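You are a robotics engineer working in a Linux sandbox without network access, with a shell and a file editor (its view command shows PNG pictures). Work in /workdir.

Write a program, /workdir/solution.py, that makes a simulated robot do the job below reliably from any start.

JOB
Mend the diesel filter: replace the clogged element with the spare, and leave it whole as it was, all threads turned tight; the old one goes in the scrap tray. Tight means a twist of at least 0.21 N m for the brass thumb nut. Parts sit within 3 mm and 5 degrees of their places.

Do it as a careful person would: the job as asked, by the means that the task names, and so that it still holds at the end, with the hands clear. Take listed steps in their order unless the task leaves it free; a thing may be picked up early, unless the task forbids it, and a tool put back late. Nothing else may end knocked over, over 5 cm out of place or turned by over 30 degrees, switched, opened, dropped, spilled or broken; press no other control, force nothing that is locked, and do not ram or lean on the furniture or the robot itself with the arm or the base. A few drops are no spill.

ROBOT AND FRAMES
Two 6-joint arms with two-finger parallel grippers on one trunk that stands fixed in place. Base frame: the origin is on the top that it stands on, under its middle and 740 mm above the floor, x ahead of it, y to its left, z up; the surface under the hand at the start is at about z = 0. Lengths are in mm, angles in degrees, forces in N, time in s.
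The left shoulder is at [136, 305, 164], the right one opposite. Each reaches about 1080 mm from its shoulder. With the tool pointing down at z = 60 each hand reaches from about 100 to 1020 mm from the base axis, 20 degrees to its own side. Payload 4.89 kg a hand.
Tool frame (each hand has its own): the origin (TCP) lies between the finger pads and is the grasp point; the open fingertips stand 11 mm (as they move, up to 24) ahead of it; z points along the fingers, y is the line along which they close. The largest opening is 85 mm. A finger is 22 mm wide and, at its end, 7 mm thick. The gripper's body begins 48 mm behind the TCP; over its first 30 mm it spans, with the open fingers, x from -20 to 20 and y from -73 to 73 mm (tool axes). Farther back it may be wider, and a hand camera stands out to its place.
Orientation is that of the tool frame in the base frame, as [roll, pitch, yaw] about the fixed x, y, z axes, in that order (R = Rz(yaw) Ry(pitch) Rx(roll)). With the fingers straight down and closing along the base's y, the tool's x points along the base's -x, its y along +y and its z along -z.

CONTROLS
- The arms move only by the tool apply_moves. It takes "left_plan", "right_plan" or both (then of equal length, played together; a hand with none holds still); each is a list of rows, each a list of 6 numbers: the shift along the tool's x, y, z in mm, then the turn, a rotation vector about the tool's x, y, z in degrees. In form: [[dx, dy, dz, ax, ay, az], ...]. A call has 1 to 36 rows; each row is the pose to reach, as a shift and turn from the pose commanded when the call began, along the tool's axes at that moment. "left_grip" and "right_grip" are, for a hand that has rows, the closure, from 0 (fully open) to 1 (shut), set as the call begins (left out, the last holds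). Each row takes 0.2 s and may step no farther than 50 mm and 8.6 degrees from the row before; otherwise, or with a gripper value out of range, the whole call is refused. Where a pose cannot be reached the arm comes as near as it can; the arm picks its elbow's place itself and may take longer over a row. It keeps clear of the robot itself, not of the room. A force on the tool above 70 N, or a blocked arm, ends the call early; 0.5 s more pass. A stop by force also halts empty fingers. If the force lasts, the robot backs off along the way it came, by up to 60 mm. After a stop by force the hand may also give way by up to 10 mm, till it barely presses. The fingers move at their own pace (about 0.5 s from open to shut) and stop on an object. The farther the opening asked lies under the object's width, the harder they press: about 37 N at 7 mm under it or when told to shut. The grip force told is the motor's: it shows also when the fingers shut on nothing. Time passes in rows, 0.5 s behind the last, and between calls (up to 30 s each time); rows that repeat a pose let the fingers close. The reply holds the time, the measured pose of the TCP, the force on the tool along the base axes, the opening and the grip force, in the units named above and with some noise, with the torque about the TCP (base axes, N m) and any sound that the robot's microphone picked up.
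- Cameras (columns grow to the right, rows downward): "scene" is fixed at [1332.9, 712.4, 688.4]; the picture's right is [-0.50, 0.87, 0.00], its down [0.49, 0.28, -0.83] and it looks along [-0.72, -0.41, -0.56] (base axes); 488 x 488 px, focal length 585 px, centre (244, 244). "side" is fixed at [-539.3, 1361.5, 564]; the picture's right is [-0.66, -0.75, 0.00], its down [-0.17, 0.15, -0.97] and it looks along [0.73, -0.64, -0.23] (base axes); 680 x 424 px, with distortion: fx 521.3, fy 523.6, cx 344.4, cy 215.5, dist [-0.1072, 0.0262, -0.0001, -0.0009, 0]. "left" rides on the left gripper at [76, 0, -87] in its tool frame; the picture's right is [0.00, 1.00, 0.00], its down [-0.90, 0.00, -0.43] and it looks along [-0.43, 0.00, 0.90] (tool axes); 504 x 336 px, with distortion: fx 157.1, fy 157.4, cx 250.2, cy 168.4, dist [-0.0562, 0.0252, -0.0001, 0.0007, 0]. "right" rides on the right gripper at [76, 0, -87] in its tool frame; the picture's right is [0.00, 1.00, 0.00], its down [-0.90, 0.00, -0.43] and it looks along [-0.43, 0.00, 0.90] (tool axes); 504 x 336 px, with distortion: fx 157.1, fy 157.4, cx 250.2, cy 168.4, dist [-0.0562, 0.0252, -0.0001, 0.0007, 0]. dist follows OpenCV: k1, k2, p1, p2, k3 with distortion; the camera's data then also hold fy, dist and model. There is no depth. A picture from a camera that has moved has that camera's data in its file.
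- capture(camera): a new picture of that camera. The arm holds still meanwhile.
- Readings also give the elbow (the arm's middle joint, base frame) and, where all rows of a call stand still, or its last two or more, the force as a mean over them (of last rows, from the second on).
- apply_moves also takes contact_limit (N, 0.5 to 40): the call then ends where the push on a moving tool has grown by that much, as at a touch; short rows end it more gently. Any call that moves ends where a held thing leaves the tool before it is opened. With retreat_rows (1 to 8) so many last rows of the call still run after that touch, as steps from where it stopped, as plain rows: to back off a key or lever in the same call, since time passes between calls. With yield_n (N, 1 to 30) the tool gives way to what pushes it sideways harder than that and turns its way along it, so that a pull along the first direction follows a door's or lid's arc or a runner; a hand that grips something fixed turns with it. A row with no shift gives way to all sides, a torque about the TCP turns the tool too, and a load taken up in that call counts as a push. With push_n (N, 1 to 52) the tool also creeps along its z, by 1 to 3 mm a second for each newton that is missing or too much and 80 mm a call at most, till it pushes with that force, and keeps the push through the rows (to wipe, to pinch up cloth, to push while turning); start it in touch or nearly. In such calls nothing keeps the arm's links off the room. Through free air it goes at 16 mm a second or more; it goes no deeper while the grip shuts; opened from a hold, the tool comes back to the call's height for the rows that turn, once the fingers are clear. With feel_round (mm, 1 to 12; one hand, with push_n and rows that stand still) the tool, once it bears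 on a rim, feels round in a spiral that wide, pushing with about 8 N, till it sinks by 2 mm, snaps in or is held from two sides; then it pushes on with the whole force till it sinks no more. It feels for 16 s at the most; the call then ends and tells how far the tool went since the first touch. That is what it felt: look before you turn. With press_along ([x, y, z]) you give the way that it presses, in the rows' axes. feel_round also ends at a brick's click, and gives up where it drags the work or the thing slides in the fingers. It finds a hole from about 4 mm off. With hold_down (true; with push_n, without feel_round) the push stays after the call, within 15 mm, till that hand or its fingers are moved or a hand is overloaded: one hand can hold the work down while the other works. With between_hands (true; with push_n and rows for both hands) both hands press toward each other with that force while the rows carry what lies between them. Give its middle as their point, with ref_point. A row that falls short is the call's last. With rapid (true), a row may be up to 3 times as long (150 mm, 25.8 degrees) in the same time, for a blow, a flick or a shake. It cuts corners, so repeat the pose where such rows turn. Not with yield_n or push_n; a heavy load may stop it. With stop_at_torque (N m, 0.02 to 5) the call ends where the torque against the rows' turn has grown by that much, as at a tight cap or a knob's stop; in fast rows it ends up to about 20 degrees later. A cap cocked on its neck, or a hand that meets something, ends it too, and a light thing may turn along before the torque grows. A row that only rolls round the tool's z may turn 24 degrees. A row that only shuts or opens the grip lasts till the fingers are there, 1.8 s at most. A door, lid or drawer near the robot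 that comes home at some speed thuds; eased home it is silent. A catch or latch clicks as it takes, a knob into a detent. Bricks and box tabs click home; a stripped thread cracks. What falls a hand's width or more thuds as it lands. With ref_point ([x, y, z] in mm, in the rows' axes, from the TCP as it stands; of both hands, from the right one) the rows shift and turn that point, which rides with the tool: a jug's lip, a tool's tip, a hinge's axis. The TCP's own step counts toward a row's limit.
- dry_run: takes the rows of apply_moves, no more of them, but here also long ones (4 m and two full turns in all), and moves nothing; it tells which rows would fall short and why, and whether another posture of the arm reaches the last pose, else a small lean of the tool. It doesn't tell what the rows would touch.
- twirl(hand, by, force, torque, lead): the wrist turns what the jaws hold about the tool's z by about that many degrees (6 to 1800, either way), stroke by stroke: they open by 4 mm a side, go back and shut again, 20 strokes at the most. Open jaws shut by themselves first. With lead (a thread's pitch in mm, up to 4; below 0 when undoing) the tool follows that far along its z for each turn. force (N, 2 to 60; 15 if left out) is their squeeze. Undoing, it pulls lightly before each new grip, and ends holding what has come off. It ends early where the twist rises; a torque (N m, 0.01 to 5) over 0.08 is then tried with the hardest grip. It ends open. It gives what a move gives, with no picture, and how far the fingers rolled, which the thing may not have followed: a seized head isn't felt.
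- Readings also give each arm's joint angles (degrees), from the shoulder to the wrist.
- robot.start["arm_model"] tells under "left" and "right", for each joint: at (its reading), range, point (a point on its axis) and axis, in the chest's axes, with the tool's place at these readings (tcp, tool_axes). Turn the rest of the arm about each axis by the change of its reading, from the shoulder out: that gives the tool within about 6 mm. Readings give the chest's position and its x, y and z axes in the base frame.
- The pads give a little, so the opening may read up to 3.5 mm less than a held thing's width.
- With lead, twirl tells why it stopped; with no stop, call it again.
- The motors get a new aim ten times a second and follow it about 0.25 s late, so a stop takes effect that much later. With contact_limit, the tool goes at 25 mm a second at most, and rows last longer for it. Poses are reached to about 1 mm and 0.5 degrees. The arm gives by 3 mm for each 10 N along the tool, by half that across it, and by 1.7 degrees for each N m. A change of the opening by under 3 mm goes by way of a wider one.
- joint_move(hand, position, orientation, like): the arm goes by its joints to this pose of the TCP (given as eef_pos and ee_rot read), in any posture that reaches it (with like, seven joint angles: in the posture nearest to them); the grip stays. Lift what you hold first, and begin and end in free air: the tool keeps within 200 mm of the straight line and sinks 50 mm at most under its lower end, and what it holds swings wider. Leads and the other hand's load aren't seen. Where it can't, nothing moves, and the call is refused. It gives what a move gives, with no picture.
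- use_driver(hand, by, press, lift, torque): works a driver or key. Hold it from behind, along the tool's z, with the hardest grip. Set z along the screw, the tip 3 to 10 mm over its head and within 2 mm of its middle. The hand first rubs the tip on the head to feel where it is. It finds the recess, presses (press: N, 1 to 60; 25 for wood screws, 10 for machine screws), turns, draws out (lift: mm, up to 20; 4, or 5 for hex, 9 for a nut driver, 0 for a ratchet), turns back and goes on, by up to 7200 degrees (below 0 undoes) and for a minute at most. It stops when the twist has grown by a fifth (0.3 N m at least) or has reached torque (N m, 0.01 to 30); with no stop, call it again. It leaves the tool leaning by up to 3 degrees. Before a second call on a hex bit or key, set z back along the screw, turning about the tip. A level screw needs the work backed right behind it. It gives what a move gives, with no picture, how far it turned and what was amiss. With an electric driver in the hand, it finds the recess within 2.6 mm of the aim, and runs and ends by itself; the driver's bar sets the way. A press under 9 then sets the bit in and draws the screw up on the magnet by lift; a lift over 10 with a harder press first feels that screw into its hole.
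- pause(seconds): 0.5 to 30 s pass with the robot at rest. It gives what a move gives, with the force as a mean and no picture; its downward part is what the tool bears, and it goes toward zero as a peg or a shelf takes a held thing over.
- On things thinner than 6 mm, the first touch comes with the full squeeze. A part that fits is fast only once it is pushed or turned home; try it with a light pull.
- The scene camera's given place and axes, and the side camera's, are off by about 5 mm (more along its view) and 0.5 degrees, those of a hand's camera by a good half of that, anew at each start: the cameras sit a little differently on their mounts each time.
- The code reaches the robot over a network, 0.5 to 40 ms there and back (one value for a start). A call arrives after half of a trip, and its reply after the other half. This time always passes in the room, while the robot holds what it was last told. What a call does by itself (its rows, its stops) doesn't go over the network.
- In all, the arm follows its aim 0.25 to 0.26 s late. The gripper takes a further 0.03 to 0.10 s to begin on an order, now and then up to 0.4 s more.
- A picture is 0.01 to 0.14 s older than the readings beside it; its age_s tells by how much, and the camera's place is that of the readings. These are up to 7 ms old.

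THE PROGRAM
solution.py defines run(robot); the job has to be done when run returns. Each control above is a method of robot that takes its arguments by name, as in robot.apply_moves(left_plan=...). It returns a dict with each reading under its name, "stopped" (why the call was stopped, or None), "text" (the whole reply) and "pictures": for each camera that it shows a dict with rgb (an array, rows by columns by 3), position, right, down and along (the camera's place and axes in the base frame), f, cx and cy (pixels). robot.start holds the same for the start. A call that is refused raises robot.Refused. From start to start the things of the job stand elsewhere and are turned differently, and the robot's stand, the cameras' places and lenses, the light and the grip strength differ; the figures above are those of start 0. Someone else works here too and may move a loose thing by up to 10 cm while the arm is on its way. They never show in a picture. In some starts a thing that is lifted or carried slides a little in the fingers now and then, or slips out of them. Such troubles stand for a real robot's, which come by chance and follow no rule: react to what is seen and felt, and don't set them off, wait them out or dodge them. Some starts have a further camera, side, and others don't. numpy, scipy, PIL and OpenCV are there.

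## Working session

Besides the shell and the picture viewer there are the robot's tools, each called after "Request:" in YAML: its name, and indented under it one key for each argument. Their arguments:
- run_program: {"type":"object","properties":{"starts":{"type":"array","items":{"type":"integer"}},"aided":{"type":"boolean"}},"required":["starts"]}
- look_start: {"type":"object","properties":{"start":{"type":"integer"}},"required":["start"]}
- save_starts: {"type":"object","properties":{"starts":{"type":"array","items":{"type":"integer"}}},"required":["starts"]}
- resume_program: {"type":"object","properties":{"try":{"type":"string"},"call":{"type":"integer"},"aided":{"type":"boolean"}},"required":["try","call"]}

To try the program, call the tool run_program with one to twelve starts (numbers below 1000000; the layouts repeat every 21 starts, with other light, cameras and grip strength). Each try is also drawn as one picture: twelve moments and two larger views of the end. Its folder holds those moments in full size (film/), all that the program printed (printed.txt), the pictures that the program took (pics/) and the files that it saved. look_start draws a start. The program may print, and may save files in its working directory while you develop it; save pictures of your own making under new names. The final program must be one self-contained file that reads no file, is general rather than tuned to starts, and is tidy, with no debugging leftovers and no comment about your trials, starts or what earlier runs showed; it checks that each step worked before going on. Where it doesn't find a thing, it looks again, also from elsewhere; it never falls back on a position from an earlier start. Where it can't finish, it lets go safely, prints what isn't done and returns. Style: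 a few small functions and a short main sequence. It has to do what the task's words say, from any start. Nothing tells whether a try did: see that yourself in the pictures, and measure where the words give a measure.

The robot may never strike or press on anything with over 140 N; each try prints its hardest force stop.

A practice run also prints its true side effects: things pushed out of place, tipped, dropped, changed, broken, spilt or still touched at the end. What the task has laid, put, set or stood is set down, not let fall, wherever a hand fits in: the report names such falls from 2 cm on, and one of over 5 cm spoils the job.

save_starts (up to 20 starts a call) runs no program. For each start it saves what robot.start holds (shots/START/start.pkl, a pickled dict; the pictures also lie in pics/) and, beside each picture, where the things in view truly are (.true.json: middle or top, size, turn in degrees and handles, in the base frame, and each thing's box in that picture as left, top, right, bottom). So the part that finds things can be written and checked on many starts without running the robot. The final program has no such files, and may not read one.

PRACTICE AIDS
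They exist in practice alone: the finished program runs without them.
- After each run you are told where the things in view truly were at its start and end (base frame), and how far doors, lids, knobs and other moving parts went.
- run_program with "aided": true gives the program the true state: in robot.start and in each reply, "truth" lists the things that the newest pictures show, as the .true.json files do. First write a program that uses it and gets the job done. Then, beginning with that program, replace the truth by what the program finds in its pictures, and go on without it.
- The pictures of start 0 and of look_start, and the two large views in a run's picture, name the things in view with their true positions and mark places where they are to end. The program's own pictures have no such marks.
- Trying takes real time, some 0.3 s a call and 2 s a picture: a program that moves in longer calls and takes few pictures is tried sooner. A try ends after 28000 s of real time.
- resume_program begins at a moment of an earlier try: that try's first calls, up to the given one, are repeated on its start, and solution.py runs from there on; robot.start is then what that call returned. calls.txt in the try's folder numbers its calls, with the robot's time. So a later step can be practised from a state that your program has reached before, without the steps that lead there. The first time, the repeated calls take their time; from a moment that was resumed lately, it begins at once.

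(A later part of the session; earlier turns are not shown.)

View /workdir/runs/013_start2/film.png

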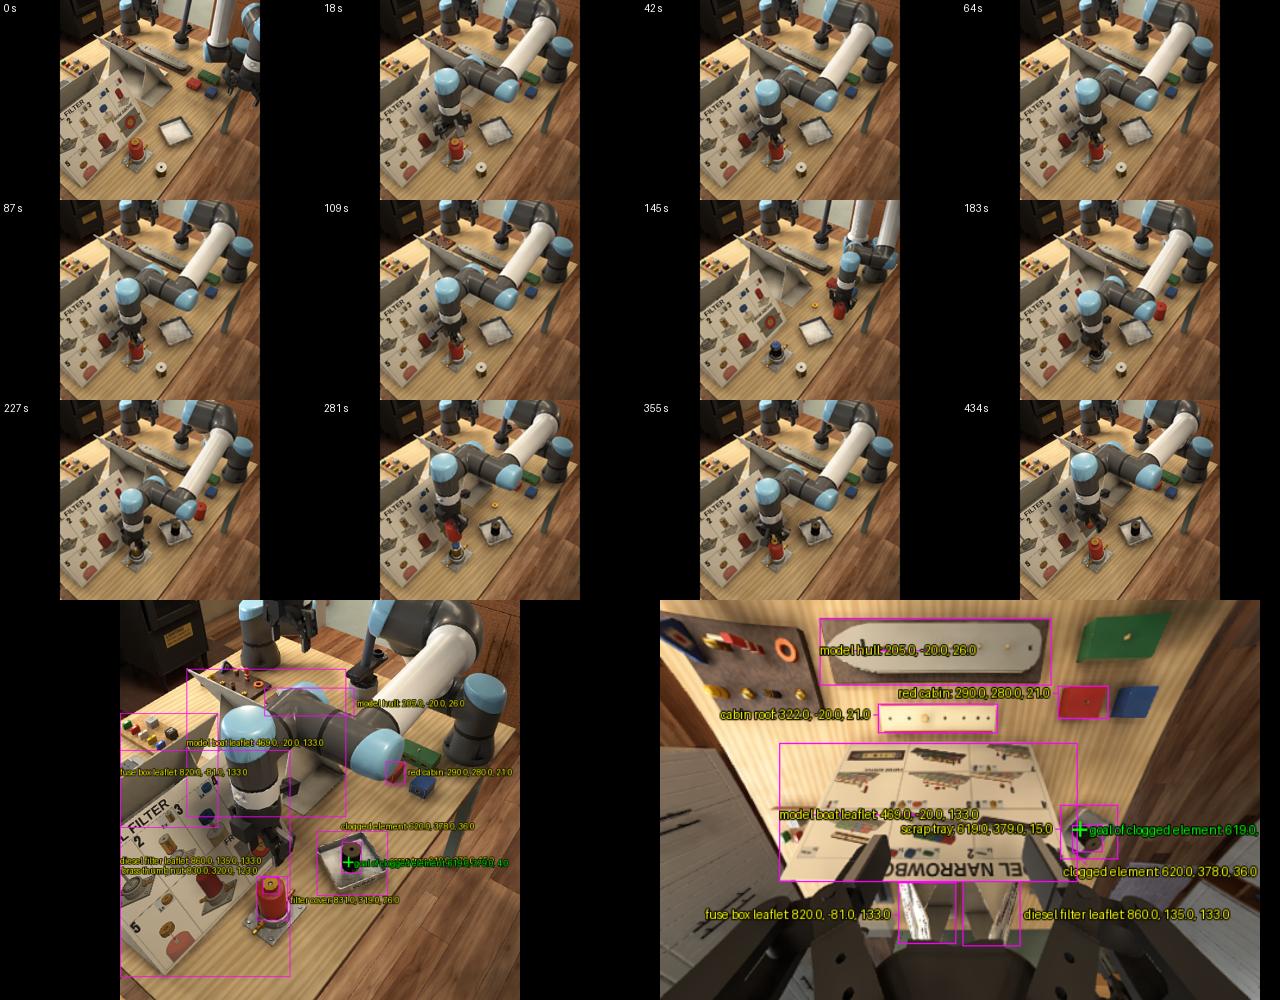

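```bash
cd /workdir; sed -n '/t31 height_on_stud/,/t52/p' runs/013_start2/log.txt | cut -c1-210 | head -24; echo ...;  sed -n '/t214 held_foot/,/t230 height/p' runs/013_start2/log.txt | cut -c1-230; echo ...; sed -n '/t281 held_foot/,/t298 height/p' runs/013_start2/log.txt | cut -c1-230; echo ...; sed -n '/t318 held_foot/,/t34[0-9]/p' runs/013_start2/log.txt | cut -c1-230; tail -22 runs/013_start2/log.txt | cut -c1-230
```

```text
 12 t31 height_on_stud thumb -> 115.50 TRUE [830.0, 320.0, 124.0] tilt 0 rel [-2.1 1.8 56.8]
      c28 t31.7 n1 [0.0 0.0 0.0 0.0 0.0 0.0] {'left_grip': 0.371764705882353} at [828.0 318.1 181.2] F[0.3 -1.2 0.0] Tz 0.01 gap 53.3/0.0  
      c29 t32.6 n1 [0.0 0.0 0.0 0.0 0.0 0.0] {'left_grip': 0.4776470588235294} at [828.8 318.8 181.2] F[-0.3 0.1 -0.4] Tz -0.01 gap 44.6/0.1  
      c30 t34.7 n8 [0.0 0.0 0.0 0.0 0.0 157.7]  at [830.7 319.7 180.0] F[0.2 -0.4 -0.2] Tz -0.02 gap 44.6/0.0  
      c31 t35.4 n1 [0.0 0.0 12.0 0.0 -0.0 -0.0]  at [830.8 319.8 168.5] F[-0.8 0.0 0.1] Tz -0.02 gap 44.6/0.0  
      c32 t37.1 n6 [0.0 -0.0 25.0 0.0 -0.0 -0.0] {'contact_limit': 5} at [829.7 320.1 143.8] F[0.6 0.0 0.7] Tz 0.0 gap 44.6/0.1  
      c33 t37.9 n1 [0.4 0.3 0.6 0.0 -0.0 -0.0]  at [830.2 320.0 142.4] F[-0.1 -0.3 0.9] Tz -0.02 gap 44.6/0.0  
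      c34 t38.8 n1 [0.0 0.0 0.0 0.0 0.0 0.0] {'left_grip': 0.7835294117647059} at [830.2 320.2 142.6] F[-0.6 0.3 0.7] Tz -0.01 gap 31.7/41.3  
      c35 t42.3 n15 [0.0 0.0 -1.1 0.0 0.0 -320.0]  at [830.3 320.0 143.7] F[-0.2 0.0 0.6] Tz -0.04 gap 31.7/41.9  
      c36 t43.3 n3 [-0.0 0.0 -8.0 0.0 -0.0 -0.0] {'contact_limit': 5} at [830.3 320.0 143.7] F[-0.2 1.5 0.0] Tz 0.05 gap 31.7/42.3 stopped in row 3 (left hand): the force on the tool changed by as much as w 
      c37 t44.2 n1 [0.0 0.0 0.0 0.0 0.0 0.0] {'left_grip': 0.4776470588235294} at [830.3 320.0 143.8] F[-0.1 0.3 -0.2] Tz -0.04 gap 44.3/0.1  
      c38 t47.7 n15 [0.0 0.0 0.0 0.0 0.0 319.9]  at [831.1 320.3 143.8] F[-0.1 0.2 -0.3] Tz -0.06 gap 44.3/0.0  
      c39 t48.4 n1 [-0.6 0.1 -0.2 -0.1 0.2 0.0]  at [829.9 319.6 143.7] F[-0.3 0.0 -0.6] Tz 0.0 gap 44.3/0.1  
      c40 t49.4 n1 [0.0 0.0 0.0 0.0 0.0 0.0] {'left_grip': 0.7835294117647059} at [829.9 320.1 143.9] F[-0.4 2.7 0.3] Tz 0.01 gap 32.0/41.2  
      c41 t52.9 n15 [0.0 0.0 -1.1 0.0 0.0 -320.0]  at [830.1 320.1 145.2] F[-1.1 2.5 -2.7] Tz -0.01 gap 32.0/41.4  
...
 28 t214 held_foot spare -> ((0 2.37) [1.4 0.4 56.9]) TRUE [829.0, 320.0, 199.0] tilt 0 rel [0.4 0.3 25.0]
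      c173 t215.0 n1 [1.1 -0.4 0.0 0.0 -2.7 -0.0]  at [829.3 319.1 224.4] F[-0.3 -0.3 -0.3] Tz -0.02 gap 43.4/41.6  
      c174 t216.9 n7 [1.4 0.0 33.4 -0.0 0.0 0.0] {'contact_limit': 4} at [830.1 319.3 191.5] F[-0.2 -0.5 -0.8] Tz 0.03 gap 43.4/41.9  
      c175 t217.6 n1 [0.6 0.1 1.1 0.0 -0.0 0.0]  at [829.9 319.6 190.4] F[-1.0 -0.3 -0.7] Tz 0.0 gap 43.4/41.5  
      c176 t218.3 n1 [0.5 -0.1 0.3 -0.0 -0.0 0.0]  at [829.1 318.9 190.2] F[0.1 0.6 -0.2] Tz -0.01 gap 43.4/41.3  
      c177 t219.0 n1 [-0.1 0.4 0.2 0.0 -0.0 0.0]  at [828.5 319.6 190.0] F[0.3 0.1 -1.1] Tz 0.0 gap 43.4/41.6  
      c178 t219.8 n1 [-0.5 -0.1 0.1 0.0 -0.0 0.0]  at [828.5 319.5 189.9] F[0.2 0.0 0.2] Tz 0.04 gap 43.4/41.2  
      c179 t221.7 n7 [0.6 0.0 13.9 0.0 -0.0 0.0] {'contact_limit': 3} at [828.7 319.6 175.2] F[-0.9 0.7 -0.7] Tz 0.04 gap 43.4/41.7  
 28 t222 enter spare -> 118.26
      c180 t225.4 n16 [3.6 -0.2 77.9 0.0 -0.0 0.0] {'yield_n': 2, 'contact_limit': 12} at [829.6 319.8 97.4] F[0.0 0.6 -1.8] Tz 0.01 gap 43.4/41.5  
      c181 t226.9 n6 [0.5 -0.0 11.4 0.0 0.0 0.2] {'contact_limit': 6} at [829.7 319.6 92.3] F[0.4 -0.7 -1.1] Tz -0.01 gap 43.4/42.0 stopped in row 5 (left hand): the force on the tool changed by as much as w 
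      c182 t227.8 n1 [0.0 0.0 0.0 0.0 0.0 0.0] {'left_grip': 0.22352941176470587} at [830.7 320.1 92.4] F[-0.6 -0.7 0.1] Tz 0.0 gap 66.6/0.0  
      c183 t228.9 n2 [0.3 0.3 -87.8 0.2 -0.2 0.2]  at [827.8 321.9 180.5] F[-0.2 0.3 -0.4] Tz 0.01 gap 66.6/0.1  
      c184 t229.6 n1 [-4.3 0.2 0.2 -0.0 2.4 -0.0]  at [831.2 320.9 179.4] F[0.7 0.3 -0.6] Tz -0.04 gap 66.6/0.2  
 29 t230 height_on_stud spare -> 37.50 TRUE [831.0, 320.0, 67.0] tilt 0 rel [-0.0 -0.9 112.4]
...
 38 t281 held_foot cover -> ((0 -0.70) [0.3 -0.1 70.6]) TRUE [828.0, 321.0, 212.0] tilt 0 rel [1.2 0.1 30.3]
      c235 t282.2 n1 [-0.4 0.1 -0.0 0.0 0.4 0.0]  at [829.8 320.9 243.5] F[0.4 -0.4 -1.6] Tz -0.01 gap 58.9/41.7  
      c236 t283.0 n1 [-1.5 -1.0 -0.0 -0.0 0.0 -0.0]  at [831.9 320.0 242.3] F[-0.3 -1.0 -0.2] Tz 0.01 gap 58.9/42.2  
      c237 t285.9 n12 [-0.7 -0.0 59.8 -0.0 -0.0 0.0] {'contact_limit': 4} at [833.6 320.0 179.7] F[-0.6 -0.4 -0.9] Tz 0.01 gap 58.9/41.1  
      c238 t288.6 n11 [-0.7 -0.0 54.8 0.0 -0.0 -0.0] {'contact_limit': 4} at [833.0 321.7 125.3] F[-0.3 -0.8 -2.3] Tz 0.01 gap 58.9/41.6  
      c239 t289.3 n1 [0.8 -1.6 -0.9 0.0 -0.0 0.0]  at [832.1 319.7 126.0] F[0.1 -0.1 -0.3] Tz 0.0 gap 58.9/41.9  
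      c240 t290.0 n1 [0.1 -0.2 -0.4 0.0 -0.0 0.0]  at [831.7 318.7 127.0] F[0.6 0.3 -1.6] Tz 0.01 gap 58.9/41.8  
      c241 t290.7 n1 [-0.2 0.5 0.3 0.0 -0.0 0.0]  at [832.1 319.1 126.0] F[0.4 0.7 -1.6] Tz -0.01 gap 58.9/42.1  
      c242 t291.4 n1 [0.1 0.2 -0.4 0.0 -0.0 0.0]  at [832.2 319.3 126.9] F[0.3 -0.1 -2.1] Tz 0.01 gap 58.9/41.5  
      c243 t293.8 n8 [-0.2 -0.0 14.3 0.0 -0.0 0.0] {'contact_limit': 3} at [831.6 319.3 113.3] F[0.0 0.6 -1.5] Tz -0.01 gap 58.9/41.0 stopped in row 8 (left hand): the force on the tool changed by as much as w 
 38 t294 enter cover -> 42.67
      c244 t295.5 n7 [-0.2 -0.1 13.7 0.4 -0.3 0.2] {'contact_limit': 6} at [831.6 319.0 106.2] F[-0.3 0.6 0.3] Tz 0.05 gap 58.9/41.7 stopped in row 6 (left hand): the force on the tool changed by as much as w 
      c245 t296.4 n1 [0.0 0.0 0.0 0.0 0.0 0.0] {'left_grip': 0.05882352941176472} at [832.2 318.1 106.1] F[0.2 -0.5 -0.3] Tz -0.02 gap 80.4/0.1  
      c246 t297.3 n2 [-0.0 -0.0 -73.8 -0.0 0.0 0.2]  at [836.2 320.7 180.0] F[-0.7 -0.2 -0.5] Tz 0.01 gap 80.4/0.1  
      c247 t298.0 n1 [2.1 0.8 0.0 -0.0 -0.7 0.0]  at [833.1 320.9 181.2] F[0.2 0.1 0.8] Tz -0.02 gap 80.4/0.1  
 39 t298 height_on_stud cover -> 35.00 TRUE [831.0, 319.0, 76.0] tilt 0 rel [2.1 -1.7 105.2]
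...
 43 t318 held_foot thumb -> ((0 -0.00) [0.5 0.1 26.2]) TRUE [829.0, 320.0, 158.0] tilt 1 rel [0.9 0.0 18.6]
      c265 t318.4 n1 [-0.2 -0.1 0.0 0.0 0.0 0.0]  at [830.3 320.5 177.3] F[-0.2 -0.1 -0.6] Tz 0.03 gap 31.5/41.5  
      c266 t319.7 n4 [-0.0 -0.0 17.1 -0.0 -0.0 -0.0] {'contact_limit': 4} at [831.4 320.8 159.9] F[-0.2 -0.4 -1.0] Tz 0.02 gap 31.5/42.2  
      c267 t320.4 n1 [0.4 -0.7 0.5 0.0 -0.0 0.0]  at [831.4 319.2 159.6] F[-0.4 0.4 -1.0] Tz -0.02 gap 31.5/41.8  
      c268 t321.1 n1 [0.4 0.4 0.3 0.0 -0.0 0.0]  at [831.4 319.2 159.5] F[0.3 -0.3 -0.9] Tz 0.01 gap 31.5/42.1  
      c269 t321.8 n1 [0.4 0.4 0.2 0.0 -0.0 0.0]  at [830.6 320.3 158.2] F[0.0 -0.5 -1.5] Tz -0.03 gap 31.5/42.1  
      c270 t322.5 n1 [-0.2 -0.4 -0.7 0.0 -0.0 0.0]  at [831.2 319.6 160.1] F[0.2 0.0 0.0] Tz 0.0 gap 31.5/42.0  
      c271 t324.6 n8 [-0.0 -0.0 14.9 0.0 -0.0 0.0] {'contact_limit': 3} at [830.9 320.1 149.8] F[-0.2 -0.6 -0.9] Tz -0.06 gap 31.2/41.7 stopped in row 8 (left hand): the force on the tool changed by as much as w 
 43 t325 enter thumb -> 123.61
      c272 t325.5 n1 [0.0 0.0 0.0 0.0 0.0 0.0] {'left_grip': 0.371764705882353} at [830.9 320.1 149.8] F[0.6 -0.1 -0.6] Tz -0.02 gap 53.4/0.0  
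      c273 t326.2 n1 [-0.1 0.0 -30.2 -0.0 0.1 -0.4]  at [828.1 321.2 178.9] F[-0.7 -0.3 -0.6] Tz -0.01 gap 53.4/0.0  
      c274 t327.0 n1 [0.5 -0.3 0.0 -0.0 -0.0 -0.0]  at [828.4 321.2 179.0] F[0.3 -0.6 -0.1] Tz 0.01 gap 53.4/0.0  
 44 t327 height_on_stud thumb -> 125.50 TRUE [830.0, 320.0, 131.0] tilt 0 rel [-1.5 -1.2 48.0]
      c276 t327.7 n1 [0.0 0.0 0.0 -0.0 0.0 -0.0]  at [828.5 321.2 179.0] F[0.0 -0.2 -0.1] Tz 0.04 gap 53.4/0.1  
 45 t328 height_on_stud thumb -> 123.00 TRUE [830.0, 320.0, 131.0] tilt 0 rel [-1.4 -1.2 48.0]
      c278 t328.6 n1 [0.0 0.0 0.0 0.0 0.0 0.0] {'left_grip': 0.4776470588235294} at [828.8 320.9 179.1] F[0.1 -0.1 0.3] Tz -0.01 gap 44.4/0.0  
      c279 t330.7 n8 [0.0 0.0 0.0 0.0 0.0 -162.5]  at [829.5 318.6 180.0] F[0.4 0.2 -0.5] Tz 0.0 gap 44.4/0.0  
      c280 t331.4 n1 [-0.0 0.0 5.0 -0.0 -0.0 0.0]  at [829.3 319.6 174.7] F[0.2 0.4 -0.1] Tz -0.01 gap 44.4/0.1  
      c281 t333.1 n6 [0.0 0.0 25.0 0.0 0.0 0.0] {'contact_limit': 5} at [829.9 319.3 149.0] F[0.4 0.5 0.1] Tz -0.02 gap 44.4/0.2  
      c282 t333.9 n1 [0.2 -0.5 -0.7 0.0 -0.0 0.0]  at [830.3 320.5 150.4] F[0.2 -0.3 0.2] Tz -0.01 gap 44.4/0.2  
      c283 t334.8 n1 [0.0 0.0 0.0 0.0 0.0 0.0] {'left_grip': 0.7835294117647059} at [830.2 320.3 150.6] F[1.1 -0.5 2.2] Tz 0.02 gap 32.2/41.7  
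      c284 t341.9 n33 [0.0 0.0 1.8 0.0 0.0 320.0] {'stop_at_torque': 0.22} at [830.1 320.0 149.6] F[-1.6 2.5 1.0] Tz 0.02 gap 32.2/41.8  
      c310 t399.0 n1 [0.0 0.0 0.0 0.0 0.0 0.0] {'left_grip': 0.4776470588235294} at [830.6 320.1 143.5] F[-1.0 -0.1 -0.6] Tz 0.01 gap 45.3/0.1  
      c311 t402.5 n15 [0.0 0.0 0.0 0.0 0.0 -320.1]  at [830.4 321.0 143.5] F[-0.6 -0.9 -0.1] Tz 0.0 gap 45.3/0.0  
      c312 t403.2 n1 [0.2 0.8 -0.7 -0.0 -0.0 -0.0]  at [831.1 320.2 144.7] F[0.1 0.4 -0.1] Tz -0.01 gap 45.3/0.1  
      c313 t403.9 n1 [-0.4 0.4 0.2 0.0 -0.0 -0.0]  at [830.5 319.6 144.9] F[0.8 0.2 0.7] Tz -0.02 gap 45.3/0.1  
      c314 t404.8 n1 [0.0 0.0 0.0 0.0 0.0 0.0] {'left_grip': 0.7835294117647059} at [830.6 319.8 145.2] F[0.9 0.9 1.2] Tz -0.02 gap 31.8/41.8  
      c315 t411.9 n33 [0.0 0.0 1.8 0.0 0.0 320.0] {'stop_at_torque': 0.22} at [830.3 319.9 143.7] F[0.5 -0.1 3.1] Tz 0.0 gap 31.8/42.1  
      c316 t412.8 n1 [0.0 0.0 0.0 0.0 0.0 0.0] {'left_grip': 0.4776470588235294} at [830.4 320.1 142.9] F[-0.4 0.6 0.5] Tz -0.02 gap 44.7/0.0  
      c317 t416.4 n15 [0.0 0.0 0.0 0.0 0.0 -319.7]  at [830.8 320.0 142.8] F[0.0 -0.5 -0.2] Tz 0.01 gap 44.7/0.0  
      c318 t417.7 n1 [0.0 0.0 0.0 0.0 0.0 0.0] {'left_grip': 0.7835294117647059} at [830.8 319.8 143.1] F[-0.1 -0.2 0.6] Tz -0.02 gap 32.0/41.7  
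      c319 t424.1 n33 [0.0 0.0 1.8 0.0 0.0 320.0] {'stop_at_torque': 0.22} at [829.7 319.4 141.6] F[0.9 0.0 0.7] Tz -0.12 gap 30.7/41.7 stopped in row 29 (left hand): the torque grew by the amount asked; the com 
      c320 t425.0 n1 [0.0 0.0 0.0 0.0 0.0 0.0] {'left_grip': 0.4776470588235294} at [829.7 319.4 141.6] F[-1.0 0.5 0.2] Tz 0.0 gap 45.3/0.1  
      c321 t426.9 n6 [0.0 0.0 0.0 0.0 0.0 -111.9]  at [829.4 319.4 141.9] F[-0.2 -1.0 -0.2] Tz 0.01 gap 45.3/0.1  
      c322 t427.6 n1 [-0.7 0.3 -1.0 0.0 -0.1 0.0]  at [830.4 320.0 143.1] F[-0.8 -0.6 -0.1] Tz -0.03 gap 45.3/0.0  
      c323 t428.5 n1 [0.0 0.0 0.0 0.0 0.0 0.0] {'left_grip': 0.7835294117647059} at [830.4 320.0 143.2] F[0.6 -0.7 0.6] Tz 0.01 gap 31.5/41.8  
      c324 t429.2 n1 [0.0 0.0 0.0 0.0 0.0 3.0]  at [830.4 320.0 143.2] F[-0.4 -0.9 0.2] Tz 0.22 gap 31.5/42.1  
      c325 t430.0 n1 [0.0 0.0 0.0 0.0 0.0 3.0]  at [830.4 320.0 143.1] F[-2.8 2.8 1.6] Tz 0.34 gap 31.5/41.8  
      c326 t430.7 n1 [0.0 0.0 0.0 0.0 0.0 3.0]  at [830.4 320.0 143.1] F[-0.6 0.2 1.6] Tz 0.36 gap 31.5/42.1  
      c327 t431.6 n1 [0.0 0.0 0.0 0.0 0.0 0.0] {'left_grip': 0.371764705882353} at [830.4 319.9 142.0] F[-0.6 0.6 0.0] Tz -0.01 gap 53.6/0.0  
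      c328 t432.3 n1 [-0.0 0.0 -37.4 0.0 -0.0 -0.0]  at [830.1 318.0 179.7] F[0.1 0.3 -1.1] Tz -0.01 gap 53.6/0.2  
      c329 t433.0 n1 [0.0 0.1 -0.0 -0.0 -0.0 -7.0]  at [830.3 318.2 179.1] F[-0.6 -0.7 -0.2] Tz 0.01 gap 53.6/0.1  
 46 t433 height_on_stud thumb -> 114.50 TRUE [830.0, 320.0, 123.0] tilt 0 rel [0.3 1.8 56.1]
      c331 t433.9 n2 [-0.0 0.0 -60.0 -0.0 0.0 0.0]  at [827.6 316.2 239.6] F[0.0 0.2 0.0] Tz -0.02 gap 53.6/0.0  
```

Request:
run_program:
  starts: [1,5,0,9,6,11,12,16]
  aided: true

```text
start 1: the program ran to its end; ended at 331 s after 269 calls; force stops 0; side effects: none; picture: runs/014_start1/film.png
truly, at the start (base frame, mm): spare middle [769.0, 415.0, 32.0], turned -41.0 degrees; filter cover middle [830.0, 320.0, 76.0], turned -180.0 degrees; brass thumb nut middle [830.0, 320.0, 124.0], turned -180.0 degrees; scrap tray top [639.0, 328.0, 4.0], turned -16.0 degrees; model boat leaflet middle [469.0, -20.0, 133.0], turned -90.0 degrees; cabin roof middle [322.0, -20.0, 21.0], turned -90.0 degrees; blue cabin middle [290.0, 390.0, 17.0], turned -90.0 degrees
truly, at the end (base frame, mm): spare middle [830.0, 319.0, 67.0], turned -41.0 degrees; pressure ring middle [829.0, 320.0, 105.0], turned -180.0 degrees; filter cover middle [523.0, 357.0, 30.0], turned -110.0 degrees; brass thumb nut middle [500.0, 418.0, 8.0], turned 106.0 degrees; clogged element middle [634.0, 327.0, 36.0], turned 180.0 degrees; scrap tray top [639.0, 328.0, 4.0], turned -16.0 degrees; blue cabin middle [290.0, 390.0, 17.0], turned -90.0 degrees; red cabin middle [290.0, 280.0, 21.0], turned -90.0 degrees; model boat leaflet middle [469.0, -20.0, 133.0], turned -90.0 degrees; scrap tray middle [639.0, 328.0, 15.0], turned 164.0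 degrees; cabin roof middle [322.0, -20.0, 21.0], turned -90.0 degrees
truly, parts that move: nutcracker lever turns from 0 (shut) to 76 (open) degrees: -0 at the start, -0 to -0 on the way, -0 at the end
put_aside cover: it slipped out of the fingers
fit cover: it slipped out of the fingers
fit cover: the arm fell short
fit cover: the arm fell short
fit cover: the arm fell short
fit cover: the arm fell short
Not done: fit cover
Not done: fit thumb nut
Not done: screw down thumb nut

start 5: the program ran to its end; ended at 486 s after 351 calls; force stops 0; side effects: none; picture: runs/014_start5/film.png
truly, at the start (base frame, mm): spare middle [992.0, 305.0, 32.0], turned 166.0 degrees; filter cover middle [830.0, 320.0, 76.0], turned -180.0 degrees; brass thumb nut middle [830.0, 320.0, 124.0], turned -180.0 degrees; scrap tray top [633.0, 409.0, 4.0], turned -6.0 degrees; model boat leaflet middle [469.0, -20.0, 133.0], turned -90.0 degrees; cabin roof middle [322.0, -20.0, 21.0], turned -90.0 degrees; roof rest middle [322.0, -20.0, 6.0], turned -90.0 degrees; scrap tray middle [633.0, 409.0, 15.0], turned 174.0 degrees; model hull middle [205.0, -20.0, 26.0], turned -90.0 degrees; blue cabin middle [290.0, 390.0, 17.0], turned -90.0 degrees
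truly, at the end (base frame, mm): spare middle [829.0, 320.0, 67.0], turned 165.0 degrees; filter cover middle [830.0, 320.0, 76.0], turned 175.0 degrees; brass thumb nut middle [830.0, 320.0, 123.0], turned 77.0 degrees; clogged element middle [635.0, 409.0, 36.0], turned -180.0 degrees; scrap tray top [633.0, 409.0, 4.0], turned -6.0 degrees; diesel filter leaflet middle [830.0, 143.0, 133.0], turned -180.0 degrees; model boat leaflet middle [469.0, -20.0, 133.0], turned -90.0 degrees; scrap tray middle [633.0, 409.0, 15.0], turned 174.0 degrees; cabin roof middle [322.0, -20.0, 21.0], turned -90.0 degrees; model hull middle [205.0, -20.0, 26.0], turned -90.0 degrees; fuse box leaflet middle [820.0, -81.0, 133.0], turned 0.0 degrees; nutcracker middle [1270.0, 260.0, 196.0], turned 180.0 degrees
truly, parts that move: nutcracker lever turns from 0 (shut) to 76 (open) degrees: -0 at the start, -0 to -0 on the way, -0 at the end
fit spare element: it is not on its seat
screw_down thumb nut: it has gone tight above its seat

start 0: the program ran to its end; ended at 331 s after 267 calls; force stops 0; side effects: none; picture: runs/014_start0/film.png
truly, at the start (base frame, mm): spare middle [940.0, 355.0, 32.0], turned 54.0 degrees; filter cover middle [830.0, 320.0, 76.0], turned -180.0 degrees; brass thumb nut middle [830.0, 320.0, 124.0], turned -180.0 degrees; scrap tray top [694.0, 372.0, 4.0], turned -7.0 degrees; model boat leaflet middle [469.0, -20.0, 133.0], turned -90.0 degrees; cabin roof middle [322.0, -20.0, 21.0], turned -90.0 degrees; model hull middle [205.0, -20.0, 26.0], turned -90.0 degrees; red cabin middle [290.0, 280.0, 21.0], turned -90.0 degrees; blue cabin middle [290.0, 390.0, 17.0], turned -90.0 degrees
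truly, at the end (base frame, mm): spare middle [831.0, 319.0, 67.0], turned 72.0 degrees; pressure ring middle [833.0, 308.0, 115.0], turned -165.0 degrees; filter cover middle [543.0, 407.0, 41.0], turned -179.0 degrees; brass thumb nut middle [549.0, 290.0, 8.0], turned 100.0 degrees; clogged element middle [698.0, 373.0, 36.0], turned 180.0 degrees; scrap tray top [694.0, 372.0, 4.0], turned -7.0 degrees; diesel filter leaflet middle [831.0, 143.0, 133.0], turned 180.0 degrees; scrap tray middle [694.0, 372.0, 15.0], turned 173.0 degrees; model boat leaflet middle [469.0, -20.0, 133.0], turned -90.0 degrees; cabin roof middle [322.0, -20.0, 21.0], turned -90.0 degrees; model hull middle [205.0, -20.0, 26.0], turned -90.0 degrees; red cabin middle [290.0, 280.0, 21.0], turned -90.0 degrees; nutcracker middle [1270.0, 260.0, 196.0], turned 180.0 degrees
truly, parts that move: nutcracker lever turns from 0 (shut) to 76 (open) degrees: -0 at the start, -0 to -0 on the way, -0 at the end
fit pressure ring: it is not on its seat
fit pressure ring: it slipped out of the fingers
fit pressure ring: the arm fell short
fit pressure ring: something is in the hand's way
fit pressure ring: something is in the hand's way
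Not done: fit pressure ring
Not done: fit cover
Not done: fit thumb nut
Not done: screw down thumb nut

start 9: the program ran to its end; ended at 497 s after 380 calls; force stops 0; side effects: none; picture: runs/014_start9/film.png
truly, at the start (base frame, mm): spare middle [954.0, 388.0, 32.0], turned 12.0 degrees; filter cover middle [830.0, 320.0, 76.0], turned -180.0 degrees; brass thumb nut middle [830.0, 320.0, 124.0], turned -180.0 degrees; scrap tray top [653.0, 360.0, 4.0], turned 10.0 degrees; model boat leaflet middle [469.0, -20.0, 133.0], turned -90.0 degrees; cabin roof middle [322.0, -20.0, 21.0], turned -90.0 degrees; model hull middle [205.0, -20.0, 26.0], turned -90.0 degrees; blue cabin middle [290.0, 390.0, 17.0], turned -90.0 degrees; red cabin middle [290.0, 280.0, 21.0], turned -90.0 degrees
truly, at the end (base frame, mm): spare middle [830.0, 320.0, 67.0], turned 13.0 degrees; filter cover middle [829.0, 320.0, 76.0], turned -172.0 degrees; brass thumb nut middle [830.0, 320.0, 123.0], turned 75.0 degrees; clogged element middle [657.0, 360.0, 36.0], turned -179.0 degrees; scrap tray top [653.0, 360.0, 4.0], turned 10.0 degrees; diesel filter leaflet middle [856.0, 144.0, 133.0], turned -179.0 degrees; scrap tray middle [653.0, 360.0, 15.0], turned -170.0 degrees; model boat leaflet middle [469.0, -20.0, 133.0], turned -90.0 degrees; cabin roof middle [322.0, -20.0, 21.0], turned -90.0 degrees; model hull middle [205.0, -20.0, 26.0], turned -90.0 degrees; fuse box leaflet middle [820.0, -81.0, 133.0], turned 0.0 degrees
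truly, parts that move: nutcracker lever turns from 0 (shut) to 76 (open) degrees: -0 at the start, -0 to -0 on the way, -0 at the end
scrap clogged element: it slipped out of the fingers
fit pressure ring: it is not on its seat
screw_down thumb nut: it has gone tight above its seat
screw_down thumb nut: it has gone tight above its seat

start 6: the program ran to its end; ended at 518 s after 402 calls; force stops 0; side effects: none; picture: runs/014_start6/film.png
truly, at the start (base frame, mm): spare middle [883.0, 428.0, 32.0], turned -113.0 degrees; filter cover middle [830.0, 320.0, 76.0], turned -180.0 degrees; brass thumb nut middle [830.0, 320.0, 124.0], turned -180.0 degrees; scrap tray top [653.0, 380.0, 4.0], turned -12.0 degrees; model boat leaflet middle [469.0, -20.0, 133.0], turned -90.0 degrees; blue cabin middle [290.0, 390.0, 17.0], turned -90.0 degrees; scrap tray middle [653.0, 380.0, 15.0], turned 168.0 degrees; cabin roof middle [322.0, -20.0, 21.0], turned -90.0 degrees; red cabin middle [290.0, 280.0, 21.0], turned -90.0 degrees
truly, at the end (base frame, mm): spare middle [831.0, 320.0, 67.0], turned -111.0 degrees; filter cover middle [829.0, 320.0, 76.0], turned 175.0 degrees; brass thumb nut middle [830.0, 320.0, 123.0], turned 77.0 degrees; clogged element middle [658.0, 381.0, 36.0], turned 179.0 degrees; scrap tray top [653.0, 380.0, 4.0], turned -12.0 degrees; diesel filter leaflet middle [841.0, 140.0, 133.0], turned 178.0 degrees; scrap tray middle [653.0, 380.0, 15.0], turned 168.0 degrees; model boat leaflet middle [469.0, -20.0, 133.0], turned -90.0 degrees; cabin roof middle [322.0, -20.0, 21.0], turned -90.0 degrees; fuse box leaflet middle [820.0, -81.0, 133.0], turned 0.0 degrees; nutcracker middle [1270.0, 260.0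, 196.0], turned 180.0 degrees
truly, parts that move: nutcracker lever turns from 0 (shut) to 76 (open) degrees: -0 at the start, -0 to -0 on the way, -0 at the end
fit spare element: it is not on its seat
fit pressure ring: it is not on its seat
fit pressure ring: it is not on its seat
fit pressure ring: it is not on its seat

start 11: the program ran to its end; ended at 478 s after 325 calls; force stops 0; side effects: none; picture: runs/014_start11/film.png
truly, at the start (base frame, mm): spare middle [969.0, 344.0, 32.0], turned -80.0 degrees; filter cover middle [830.0, 320.0, 76.0], turned -180.0 degrees; brass thumb nut middle [830.0, 320.0, 124.0], turned -180.0 degrees; scrap tray top [642.0, 354.0, 4.0], turned -10.0 degrees; model boat leaflet middle [469.0, -20.0, 133.0], turned -90.0 degrees; cabin roof middle [322.0, -20.0, 21.0], turned -90.0 degrees; scrap tray middle [642.0, 354.0, 15.0], turned 170.0 degrees
truly, at the end (base frame, mm): spare middle [830.0, 321.0, 67.0], turned -79.0 degrees; filter cover middle [830.0, 321.0, 76.0], turned 180.0 degrees; brass thumb nut middle [830.0, 320.0, 123.0], turned 77.0 degrees; clogged element middle [646.0, 353.0, 36.0], turned -180.0 degrees; scrap tray top [642.0, 354.0, 4.0], turned -10.0 degrees; diesel filter leaflet middle [814.0, 134.0, 133.0], turned 179.0 degrees; scrap tray middle [642.0, 354.0, 15.0], turned 170.0 degrees; model boat leaflet middle [469.0, -20.0, 133.0], turned -90.0 degrees; cabin roof middle [322.0, -20.0, 21.0], turned -90.0 degrees; fuse box leaflet middle [820.0, -81.0, 133.0], turned 0.0 degrees; nutcracker middle [1270.0, 260.0, 196.0], turned 180.0 degrees
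truly, parts that move: nutcracker lever turns from 0 (shut) to 76 (open) degrees: -0 at the start, -0 to -0 on the way, -0 at the end

start 12: the program ran to its end; ended at 617 s after 471 calls; force stops 0; side effects: none; picture: runs/014_start12/film.png
truly, at the start (base frame, mm): spare middle [990.0, 375.0, 32.0], turned 41.0 degrees; filter cover middle [830.0, 320.0, 76.0], turned -180.0 degrees; brass thumb nut middle [830.0, 320.0, 124.0], turned -180.0 degrees; scrap tray top [620.0, 378.0, 4.0], turned -20.0 degrees; model boat leaflet middle [469.0, -20.0, 133.0], turned -90.0 degrees; scrap tray middle [620.0, 378.0, 15.0], turned 160.0 degrees; cabin roof middle [322.0, -20.0, 21.0], turned -90.0 degrees; roof rest middle [322.0, -20.0, 6.0], turned -90.0 degrees
truly, at the end (base frame, mm): spare middle [830.0, 321.0, 67.0], turned 45.0 degrees; filter cover middle [829.0, 320.0, 76.0], turned 180.0 degrees; brass thumb nut middle [830.0, 320.0, 123.0], turned 77.0 degrees; clogged element middle [618.0, 376.0, 36.0], turned 180.0 degrees; scrap tray top [620.0, 378.0, 4.0], turned -20.0 degrees; diesel filter leaflet middle [868.0, 150.0, 133.0], turned 180.0 degrees; scrap tray middle [620.0, 378.0, 15.0], turned 160.0 degrees; model boat leaflet middle [469.0, -20.0, 133.0], turned -90.0 degrees; cabin roof middle [322.0, -20.0, 21.0], turned -90.0 degrees; fuse box leaflet middle [820.0, -81.0, 133.0], turned 0.0 degrees
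truly, parts that move: nutcracker lever turns from 0 (shut) to 76 (open) degrees: -0 at the start, -0 to -0 on the way, -0 at the end; kitchen scale tare button slides from 0 (shut) to 2 (open) mm: -0 at the start, -0 to -0 on the way, -0 at the end
fit spare element: it is not on its seat
fit spare element: it is not on its seat
fit spare element: it is not on its seat
fit spare element: it is not on its seat
screw_down thumb nut: it has gone tight above its seat
screw_down thumb nut: it has gone tight above its seat
screw_down thumb nut: it has gone tight above its seat
screw_down thumb nut: it has gone tight above its seat
screw_down thumb nut: it has gone tight above its seat
Not done: screw down thumb nut

start 16: the program ran to its end; ended at 409 s after 295 calls; force stops 0; side effects: none; picture: runs/014_start16/film.png
truly, at the start (base frame, mm): spare middle [912.0, 416.0, 32.0], turned 147.0 degrees; filter cover middle [830.0, 320.0, 76.0], turned -180.0 degrees; brass thumb nut middle [830.0, 320.0, 124.0], turned -180.0 degrees; scrap tray top [673.0, 383.0, 4.0], turned -19.0 degrees; model boat leaflet middle [469.0, -20.0, 133.0], turned -90.0 degrees; fuse box leaflet middle [820.0, -81.0, 133.0], turned 0.0 degrees; diesel filter leaflet middle [820.0, 144.0, 133.0], turned -180.0 degrees; cabin roof middle [322.0, -20.0, 21.0], turned -90.0 degrees; roof rest middle [322.0, -20.0, 6.0], turned -90.0 degrees; large orange fuse middle [624.0, -265.0, 23.0], turned -90.0 degrees; blue cabin middle [290.0, 390.0, 17.0], turned -90.0 degrees; large blue fuse middle [624.0, -305.0, 23.0], turned -90.0 degrees; red cabin middle [290.0, 280.0, 21.0], turned -90.0 degrees
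truly, at the end (base frame, mm): spare middle [830.0, 321.0, 67.0], turned 147.0 degrees; filter cover middle [830.0, 320.0, 76.0], turned -175.0 degrees; brass thumb nut middle [830.0, 320.0, 123.0], turned 82.0 degrees; clogged element middle [677.0, 382.0, 36.0], turned -180.0 degrees; scrap tray top [673.0, 383.0, 4.0], turned -19.0 degrees; diesel filter leaflet middle [820.0, 144.0, 133.0], turned -180.0 degrees; model boat leaflet middle [469.0, -20.0, 133.0], turned -90.0 degrees; scrap tray middle [673.0, 383.0, 15.0], turned 161.0 degrees; fuse box leaflet middle [820.0, -81.0, 133.0], turned 0.0 degrees; cabin roof middle [322.0, -20.0, 21.0], turned -90.0 degrees; roof rest middle [322.0, -20.0, 6.0], turned -90.0 degrees; large orange fuse middle [624.0, -265.0, 23.0], turned -90.0 degrees; large blue fuse middle [624.0, -305.0, 23.0], turned -90.0 degrees
truly, parts that move: nutcracker lever turns from 0 (shut) to 76 (open) degrees: -0 at the start, -0 to -0 on the way, -0 at the end
```

```bash
cd /workdir; for s in 5 0 9 6 11 12 16 1; do echo "== $s"; grep -E 'height_on_stud|calibrate' runs/014_start$s/log.txt | awk '{ if ($3=="calibrate") print; else printf "%s:%s/%s ", substr($4,1,3), $6, $10 } END {print ""}'; done
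```

```text
== 5
  9 t18 calibrate  -> ([830.3 320.1] [1.2 -1.1 2.9 -0.1 -0.1 -0.2])
thu:117.50/124.0] cov:34.50/76.0] pre:100.50/105.0] clo:34.50/67.0] spa:40.50/67.0] spa:40.00/67.0] spa:37.00/67.0] pre:101.00/105.0] cov:34.50/76.0] thu:126.50/131.0] thu:126.50/131.0] thu:118.50/123.0] thu:118.50/123.0] thu:116.50/123.0] 
== 0
  9 t18 calibrate  -> ([829.9 319.6] [1.4 -1.3 -3.0 -0.2 -0.0 -0.0])
thu:115.50/124.0] cov:36.50/76.0] pre:102.00/105.0] clo:34.50/67.0] spa:37.50/67.0] pre:102.50/105.0] pre:102.50/105.0] pre:None/115.0] pre:None/115.0] pre:None/115.0] 
== 9
  9 t18 calibrate  -> ([830.0 320.3] [0.4 0.2 1.8 -0.3 -0.0 -0.0])
thu:119.50/124.0] cov:35.00/76.0] pre:102.50/105.0] clo:36.00/67.0] clo:35.50/67.0] spa:37.00/67.0] pre:104.00/105.0] pre:103.00/105.0] pre:102.00/105.0] cov:35.00/76.0] thu:125.50/131.0] thu:125.50/131.0] thu:120.00/123.0] thu:120.00/123.0] thu:119.00/123.0] thu:116.00/123.0] thu:115.50/123.0] 
== 6
  9 t19 calibrate  -> ([829.9 320.4] [-0.2 0.3 4.3 -0.3 0.0 0.0])
thu:118.00/124.0] cov:37.50/76.0] pre:102.00/105.0] clo:36.50/67.0] spa:39.50/67.0] spa:37.50/67.0] spa:37.50/67.0] pre:105.50/105.0] pre:105.50/105.0] pre:102.50/105.0] pre:102.50/105.0] pre:103.50/105.0] pre:103.00/105.0] pre:101.50/105.0] cov:35.00/76.0] thu:126.00/131.0] thu:126.00/131.0] thu:116.00/123.0] 
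== 11
  9 t19 calibrate  -> ([830.0 320.4] [-0.1 -0.0 -2.5 -0.5 -0.2 -0.1])
thu:118.00/124.0] cov:36.50/76.0] pre:102.50/105.0] clo:36.00/67.0] spa:33.50/67.0] pre:101.00/105.0] cov:36.00/76.0] thu:123.00/131.0] thu:123.50/131.0] thu:115.50/123.0] 
== 12
  9 t18 calibrate  -> ([830.0 319.7] [0.5 4.0 -1.9 -0.4 -0.1 -0.1])
thu:120.00/124.0] cov:36.00/76.0] pre:102.50/105.0] clo:36.50/67.0] spa:31.50/67.0] spa:33.50/67.0] spa:31.00/67.0] spa:31.50/67.0] spa:30.00/67.0] spa:34.00/67.0] spa:30.50/67.0] spa:33.00/67.0] spa:34.00/67.0] pre:102.00/105.0] cov:32.50/76.0] thu:126.00/131.0] thu:126.00/131.0] thu:119.00/123.0] thu:119.00/123.0] thu:118.50/123.0] thu:119.00/123.0] thu:119.00/123.0] thu:119.00/123.0] thu:119.00/123.0] thu:119.00/123.0] thu:120.00/123.0] 
== 16
  9 t18 calibrate  -> ([830.0 320.3] [-0.2 -0.7 1.3 -0.3 0.1 0.1])
thu:118.50/124.0] cov:36.00/76.0] pre:101.00/105.0] clo:36.50/67.0] spa:36.00/67.0] pre:101.00/105.0] cov:35.50/76.0] thu:126.00/131.0] thu:126.00/131.0] thu:117.50/123.0] 
== 1
  9 t19 calibrate  -> ([829.9 320.3] [-0.6 3.6 2.3 -0.5 0.1 0.0])
thu:119.50/124.0] cov:37.50/76.0] cov:None/41.0] pre:102.00/105.0] clo:38.00/67.0] spa:36.00/67.0] pre:102.00/105.0] 
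```

```bash
cd /workdir; grep -n '!!!' runs/014_start1/log.txt; awk '/height_on_stud cover/{f=1} f' runs/014_start1/log.txt | head -40 | cut -c1-220
```

```text
103:!!! t142 put_aside cover: it slipped out of the fingers
273:!!! t307 fit cover: it slipped out of the fingers
280:!!! t312 fit cover: the arm fell short
287:!!! t318 fit cover: the arm fell short
294:!!! t324 fit cover: the arm fell short
301:!!! t330 fit cover: the arm fell short
303:!!! t331 Not done: fit cover
304:!!! t331 Not done: fit thumb nut
305:!!! t331 Not done: screw down thumb nut
 15 t128 height_on_stud cover -> 37.50 TRUE [830.0, 320.0, 76.0] tilt 0 rel [-2.3 2.9 106.8]
      c87 t129.4 n1 [0.0 0.0 0.0 0.0 0.0 0.0] {'left_grip': 0.05882352941176472} at [827.7 317.1 182.7] F[-0.5 -0.2 -0.1] Tz 0.0 gap 80.6/0.1  
      c88 t130.4 n2 [0.0 -0.0 50.0 -0.0 -0.0 -0.0]  at [827.2 319.5 131.6] F[-0.4 -0.1 0.6] Tz 0.0 gap 80.6/0.1  
      c89 t132.1 n6 [0.0 -0.0 25.0 -0.0 0.0 -0.0] {'contact_limit': 5} at [829.4 319.2 105.1] F[-0.1 0.0 -0.5] Tz 0.03 gap 80.6/0.0  
      c90 t132.8 n1 [-0.3 0.8 0.1 0.0 0.0 0.0]  at [830.2 320.1 105.1] F[-0.3 0.2 1.1] Tz -0.01 gap 80.6/0.0  
      c91 t133.8 n1 [0.0 0.0 0.0 0.0 0.0 0.0] {'left_grip': 0.47058823529411764} at [830.1 320.1 105.3] F[0.2 -0.6 -0.1] Tz -0.01 gap 59.2/35.0  
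      c92 t136.1 n9 [0.3 -0.8 -99.1 0.0 0.0 0.0] {'yield_n': 3} at [829.8 319.1 204.1] F[-0.2 0.1 -2.1] Tz 0.02 gap 59.2/34.3  
 15 t136 free_spot cover -> [469.9 304.3]
      c93 t137.1 n2 [0.0 -0.0 -36.9 -0.0 -0.0 -0.3]  at [830.5 318.4 240.7] F[0.0 -0.2 -2.0] Tz 0.01 gap 59.2/35.0  
 15 t137 best_heading cover -> (0 -0.00)
      c94 t140.0 n12 [359.6 -14.8 -0.0 0.0 0.0 0.0]  at [470.1 303.8 238.9] F[-0.7 0.3 -1.7] Tz -0.02 gap 59.2/35.2  
 16 t140 find_held cover -> (0.57 [0.2 0.5 -10.5 -0.8]) TRUE [470.0, 304.0, 209.0] tilt 0 rel [0.2 0.1 29.9]
 16 t140 held_foot cover -> ((0 0.76) [1.2 0.5 69.5]) TRUE [470.0, 304.0, 209.0] tilt 0 rel [0.2 0.1 29.9]
      c96 t141.0 n1 [0.0 -0.5 -0.0 0.0 -0.8 -0.0]  at [470.5 303.8 239.9] F[0.9 -0.5 -1.1] Tz 0.02 gap 59.2/35.0  
      c97 t142.5 n5 [1.8 0.0 131.5 -0.0 0.0 0.0]  at [472.4 303.6 109.4] F[0.5 0.3 1.6] Tz -0.04 gap 46.2/0.2  
!!! t142 put_aside cover: it slipped out of the fingers
      c98 t143.4 n1 [0.0 0.0 0.0 0.0 0.0 0.0] {'left_grip': 0.1976470588235294} at [471.5 304.1 108.5] F[0.2 0.3 -0.4] Tz -0.04 gap 68.6/0.1  
      c99 t144.4 n2 [0.0 0.0 -70.5 0.0 0.0 0.0]  at [470.0 305.2 179.2] F[0.9 -0.4 0.1] Tz -0.01 gap 68.6/0.0  
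      c100 t146.7 n9 [-360.6 16.5 4.8 -0.0 0.8 0.0]  at [828.3 320.6 180.5] F[0.6 0.0 -0.2] Tz 0.01 gap 68.6/0.0  
 17 t147 height_on_stud cover -> None TRUE [477.0, 268.0, 41.0] tilt 0 rel [351.7 -51.9 138.7]
      c102 t147.7 n1 [0.0 0.0 0.0 0.0 0.0 0.0] {'left_grip': 0.0} at [828.2 320.6 180.0] F[0.2 -0.1 -0.2] Tz -0.01 gap 85.3/0.1  
      c103 t148.4 n1 [0.0 0.0 -0.0 0.0 0.0 0.0]  at [828.1 320.6 180.0] F[1.1 0.4 -0.4] Tz 0.01 gap 85.3/0.0  
 18 t148 search cover -> (0.06 [739.5 222.7 29.0] [1.0 -0.1 0.0]) TRUE [477.0, 268.0, 41.0] tilt 0 rel [351.8 -51.9 137.6]
      c105 t150.2 n4 [-0.0 0.0 -140.0 -0.0 -0.0 0.0]  at [828.8 320.6 319.3] F[0.1 -0.6 -0.4] Tz 0.0 gap 85.3/0.1  
 19 t150 search cover -> (0.15 [665.2 8.6 40.0] [0.0 0.0 1.0]) TRUE [477.0, 268.0, 41.0] tilt 0 rel [353.0 -52.3 276.9]
      c107 t151.2 n1 [0.0 -0.0 0.0 0.0 -0.0 0.0]  at [828.8 321.0 319.6] F[-0.4 -0.7 -0.9] Tz 0.03 gap 85.3/0.1  
 20 t151 search cover -> (0.16 [665.6 8.6 40.0] [0.0 0.0 1.0]) TRUE [477.0, 268.0, 41.0] tilt 0 rel [353.0 -52.7 277.2]
      c109 t153.9 n5 [188.4 24.4 -0.0 0.0 -0.0 0.0]  at [641.9 343.1 317.6] F[-0.5 -0.1 -0.8] Tz 0.03 gap 85.3/0.3  
 21 t154 search cover -> (0.68 [478.0 267.9 40.0] [0.0 0.0 1.0]) TRUE [477.0, 268.0, 41.0] tilt 0 rel [166.1 -75.5 275.8]
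 21 t154 best_heading cover -> (0 0)
      c111 t156.0 n1 [0.0 0.0 0.0 0.0 0.0 0.0] {'left_grip': 0.05882352941176472} at [642.6 343.6 318.0] F[-0.4 0.1 0.1] Tz 0.0 gap 80.4/0.0  
      c112 t157.8 n6 [163.4 -76.8 140.0 0.0 -0.0 0.0]  at [478.0 268.9 179.9] F[0.9 0.0 1.2] Tz 0.01 gap 80.4/0.1  
      c113 t158.7 n2 [-0.0 0.0 55.0 0.0 -0.0 0.0]  at [479.5 268.3 124.4] F[0.1 -0.4 0.0] Tz -0.01 gap 80.4/0.1  
 22 t159 search cover -> (0.66 [477.2 268.1 40.0] [0.0 0.0 1.0]) TRUE [477.0, 268.0, 41.0] tilt 0 rel [2.6 -0.6 83.4]
      c115 t159.8 n1 [1.7 -0.3 0.0 0.0 -0.0 0.0]  at [477.4 267.9 124.3] F[-0.6 0.4 0.1] Tz 0.0 gap 80.4/0.0  
      c116 t162.5 n11 [0.2 0.2 54.3 0.0 -0.0 0.0] {'contact_limit': 4} at [475.7 267.5 69.8] F[0.0 -0.8 -0.2] Tz 0.03 gap 80.4/0.2  
      c117 t163.2 n1 [-1.0 0.4 -0.1 0.0 -0.0 0.0]  at [476.4 267.9 69.8] F[0.4 0.2 0.2] Tz 0.01 gap 80.4/0.1  
      c118 t164.0 n1 [-0.5 0.1 -0.1 0.0 -0.0 0.0]  at [477.3 268.8 71.0] F[-0.2 0.3 0.2] Tz 0.02 gap 80.4/0.0  
      c119 t164.7 n1 [0.1 -0.5 0.7 0.0 -0.0 0.0]  at [477.2 268.8 69.5] F[-0.9 0.3 0.4] Tz 0.01 gap 80.4/0.0  
      c120 t165.5 n1 [0.0 -0.5 -0.3 0.0 -0.0 0.0]  at [476.9 267.2 69.8] F[-0.3 -0.5 -0.5] Tz 0.01 gap 80.4/0.3  
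```

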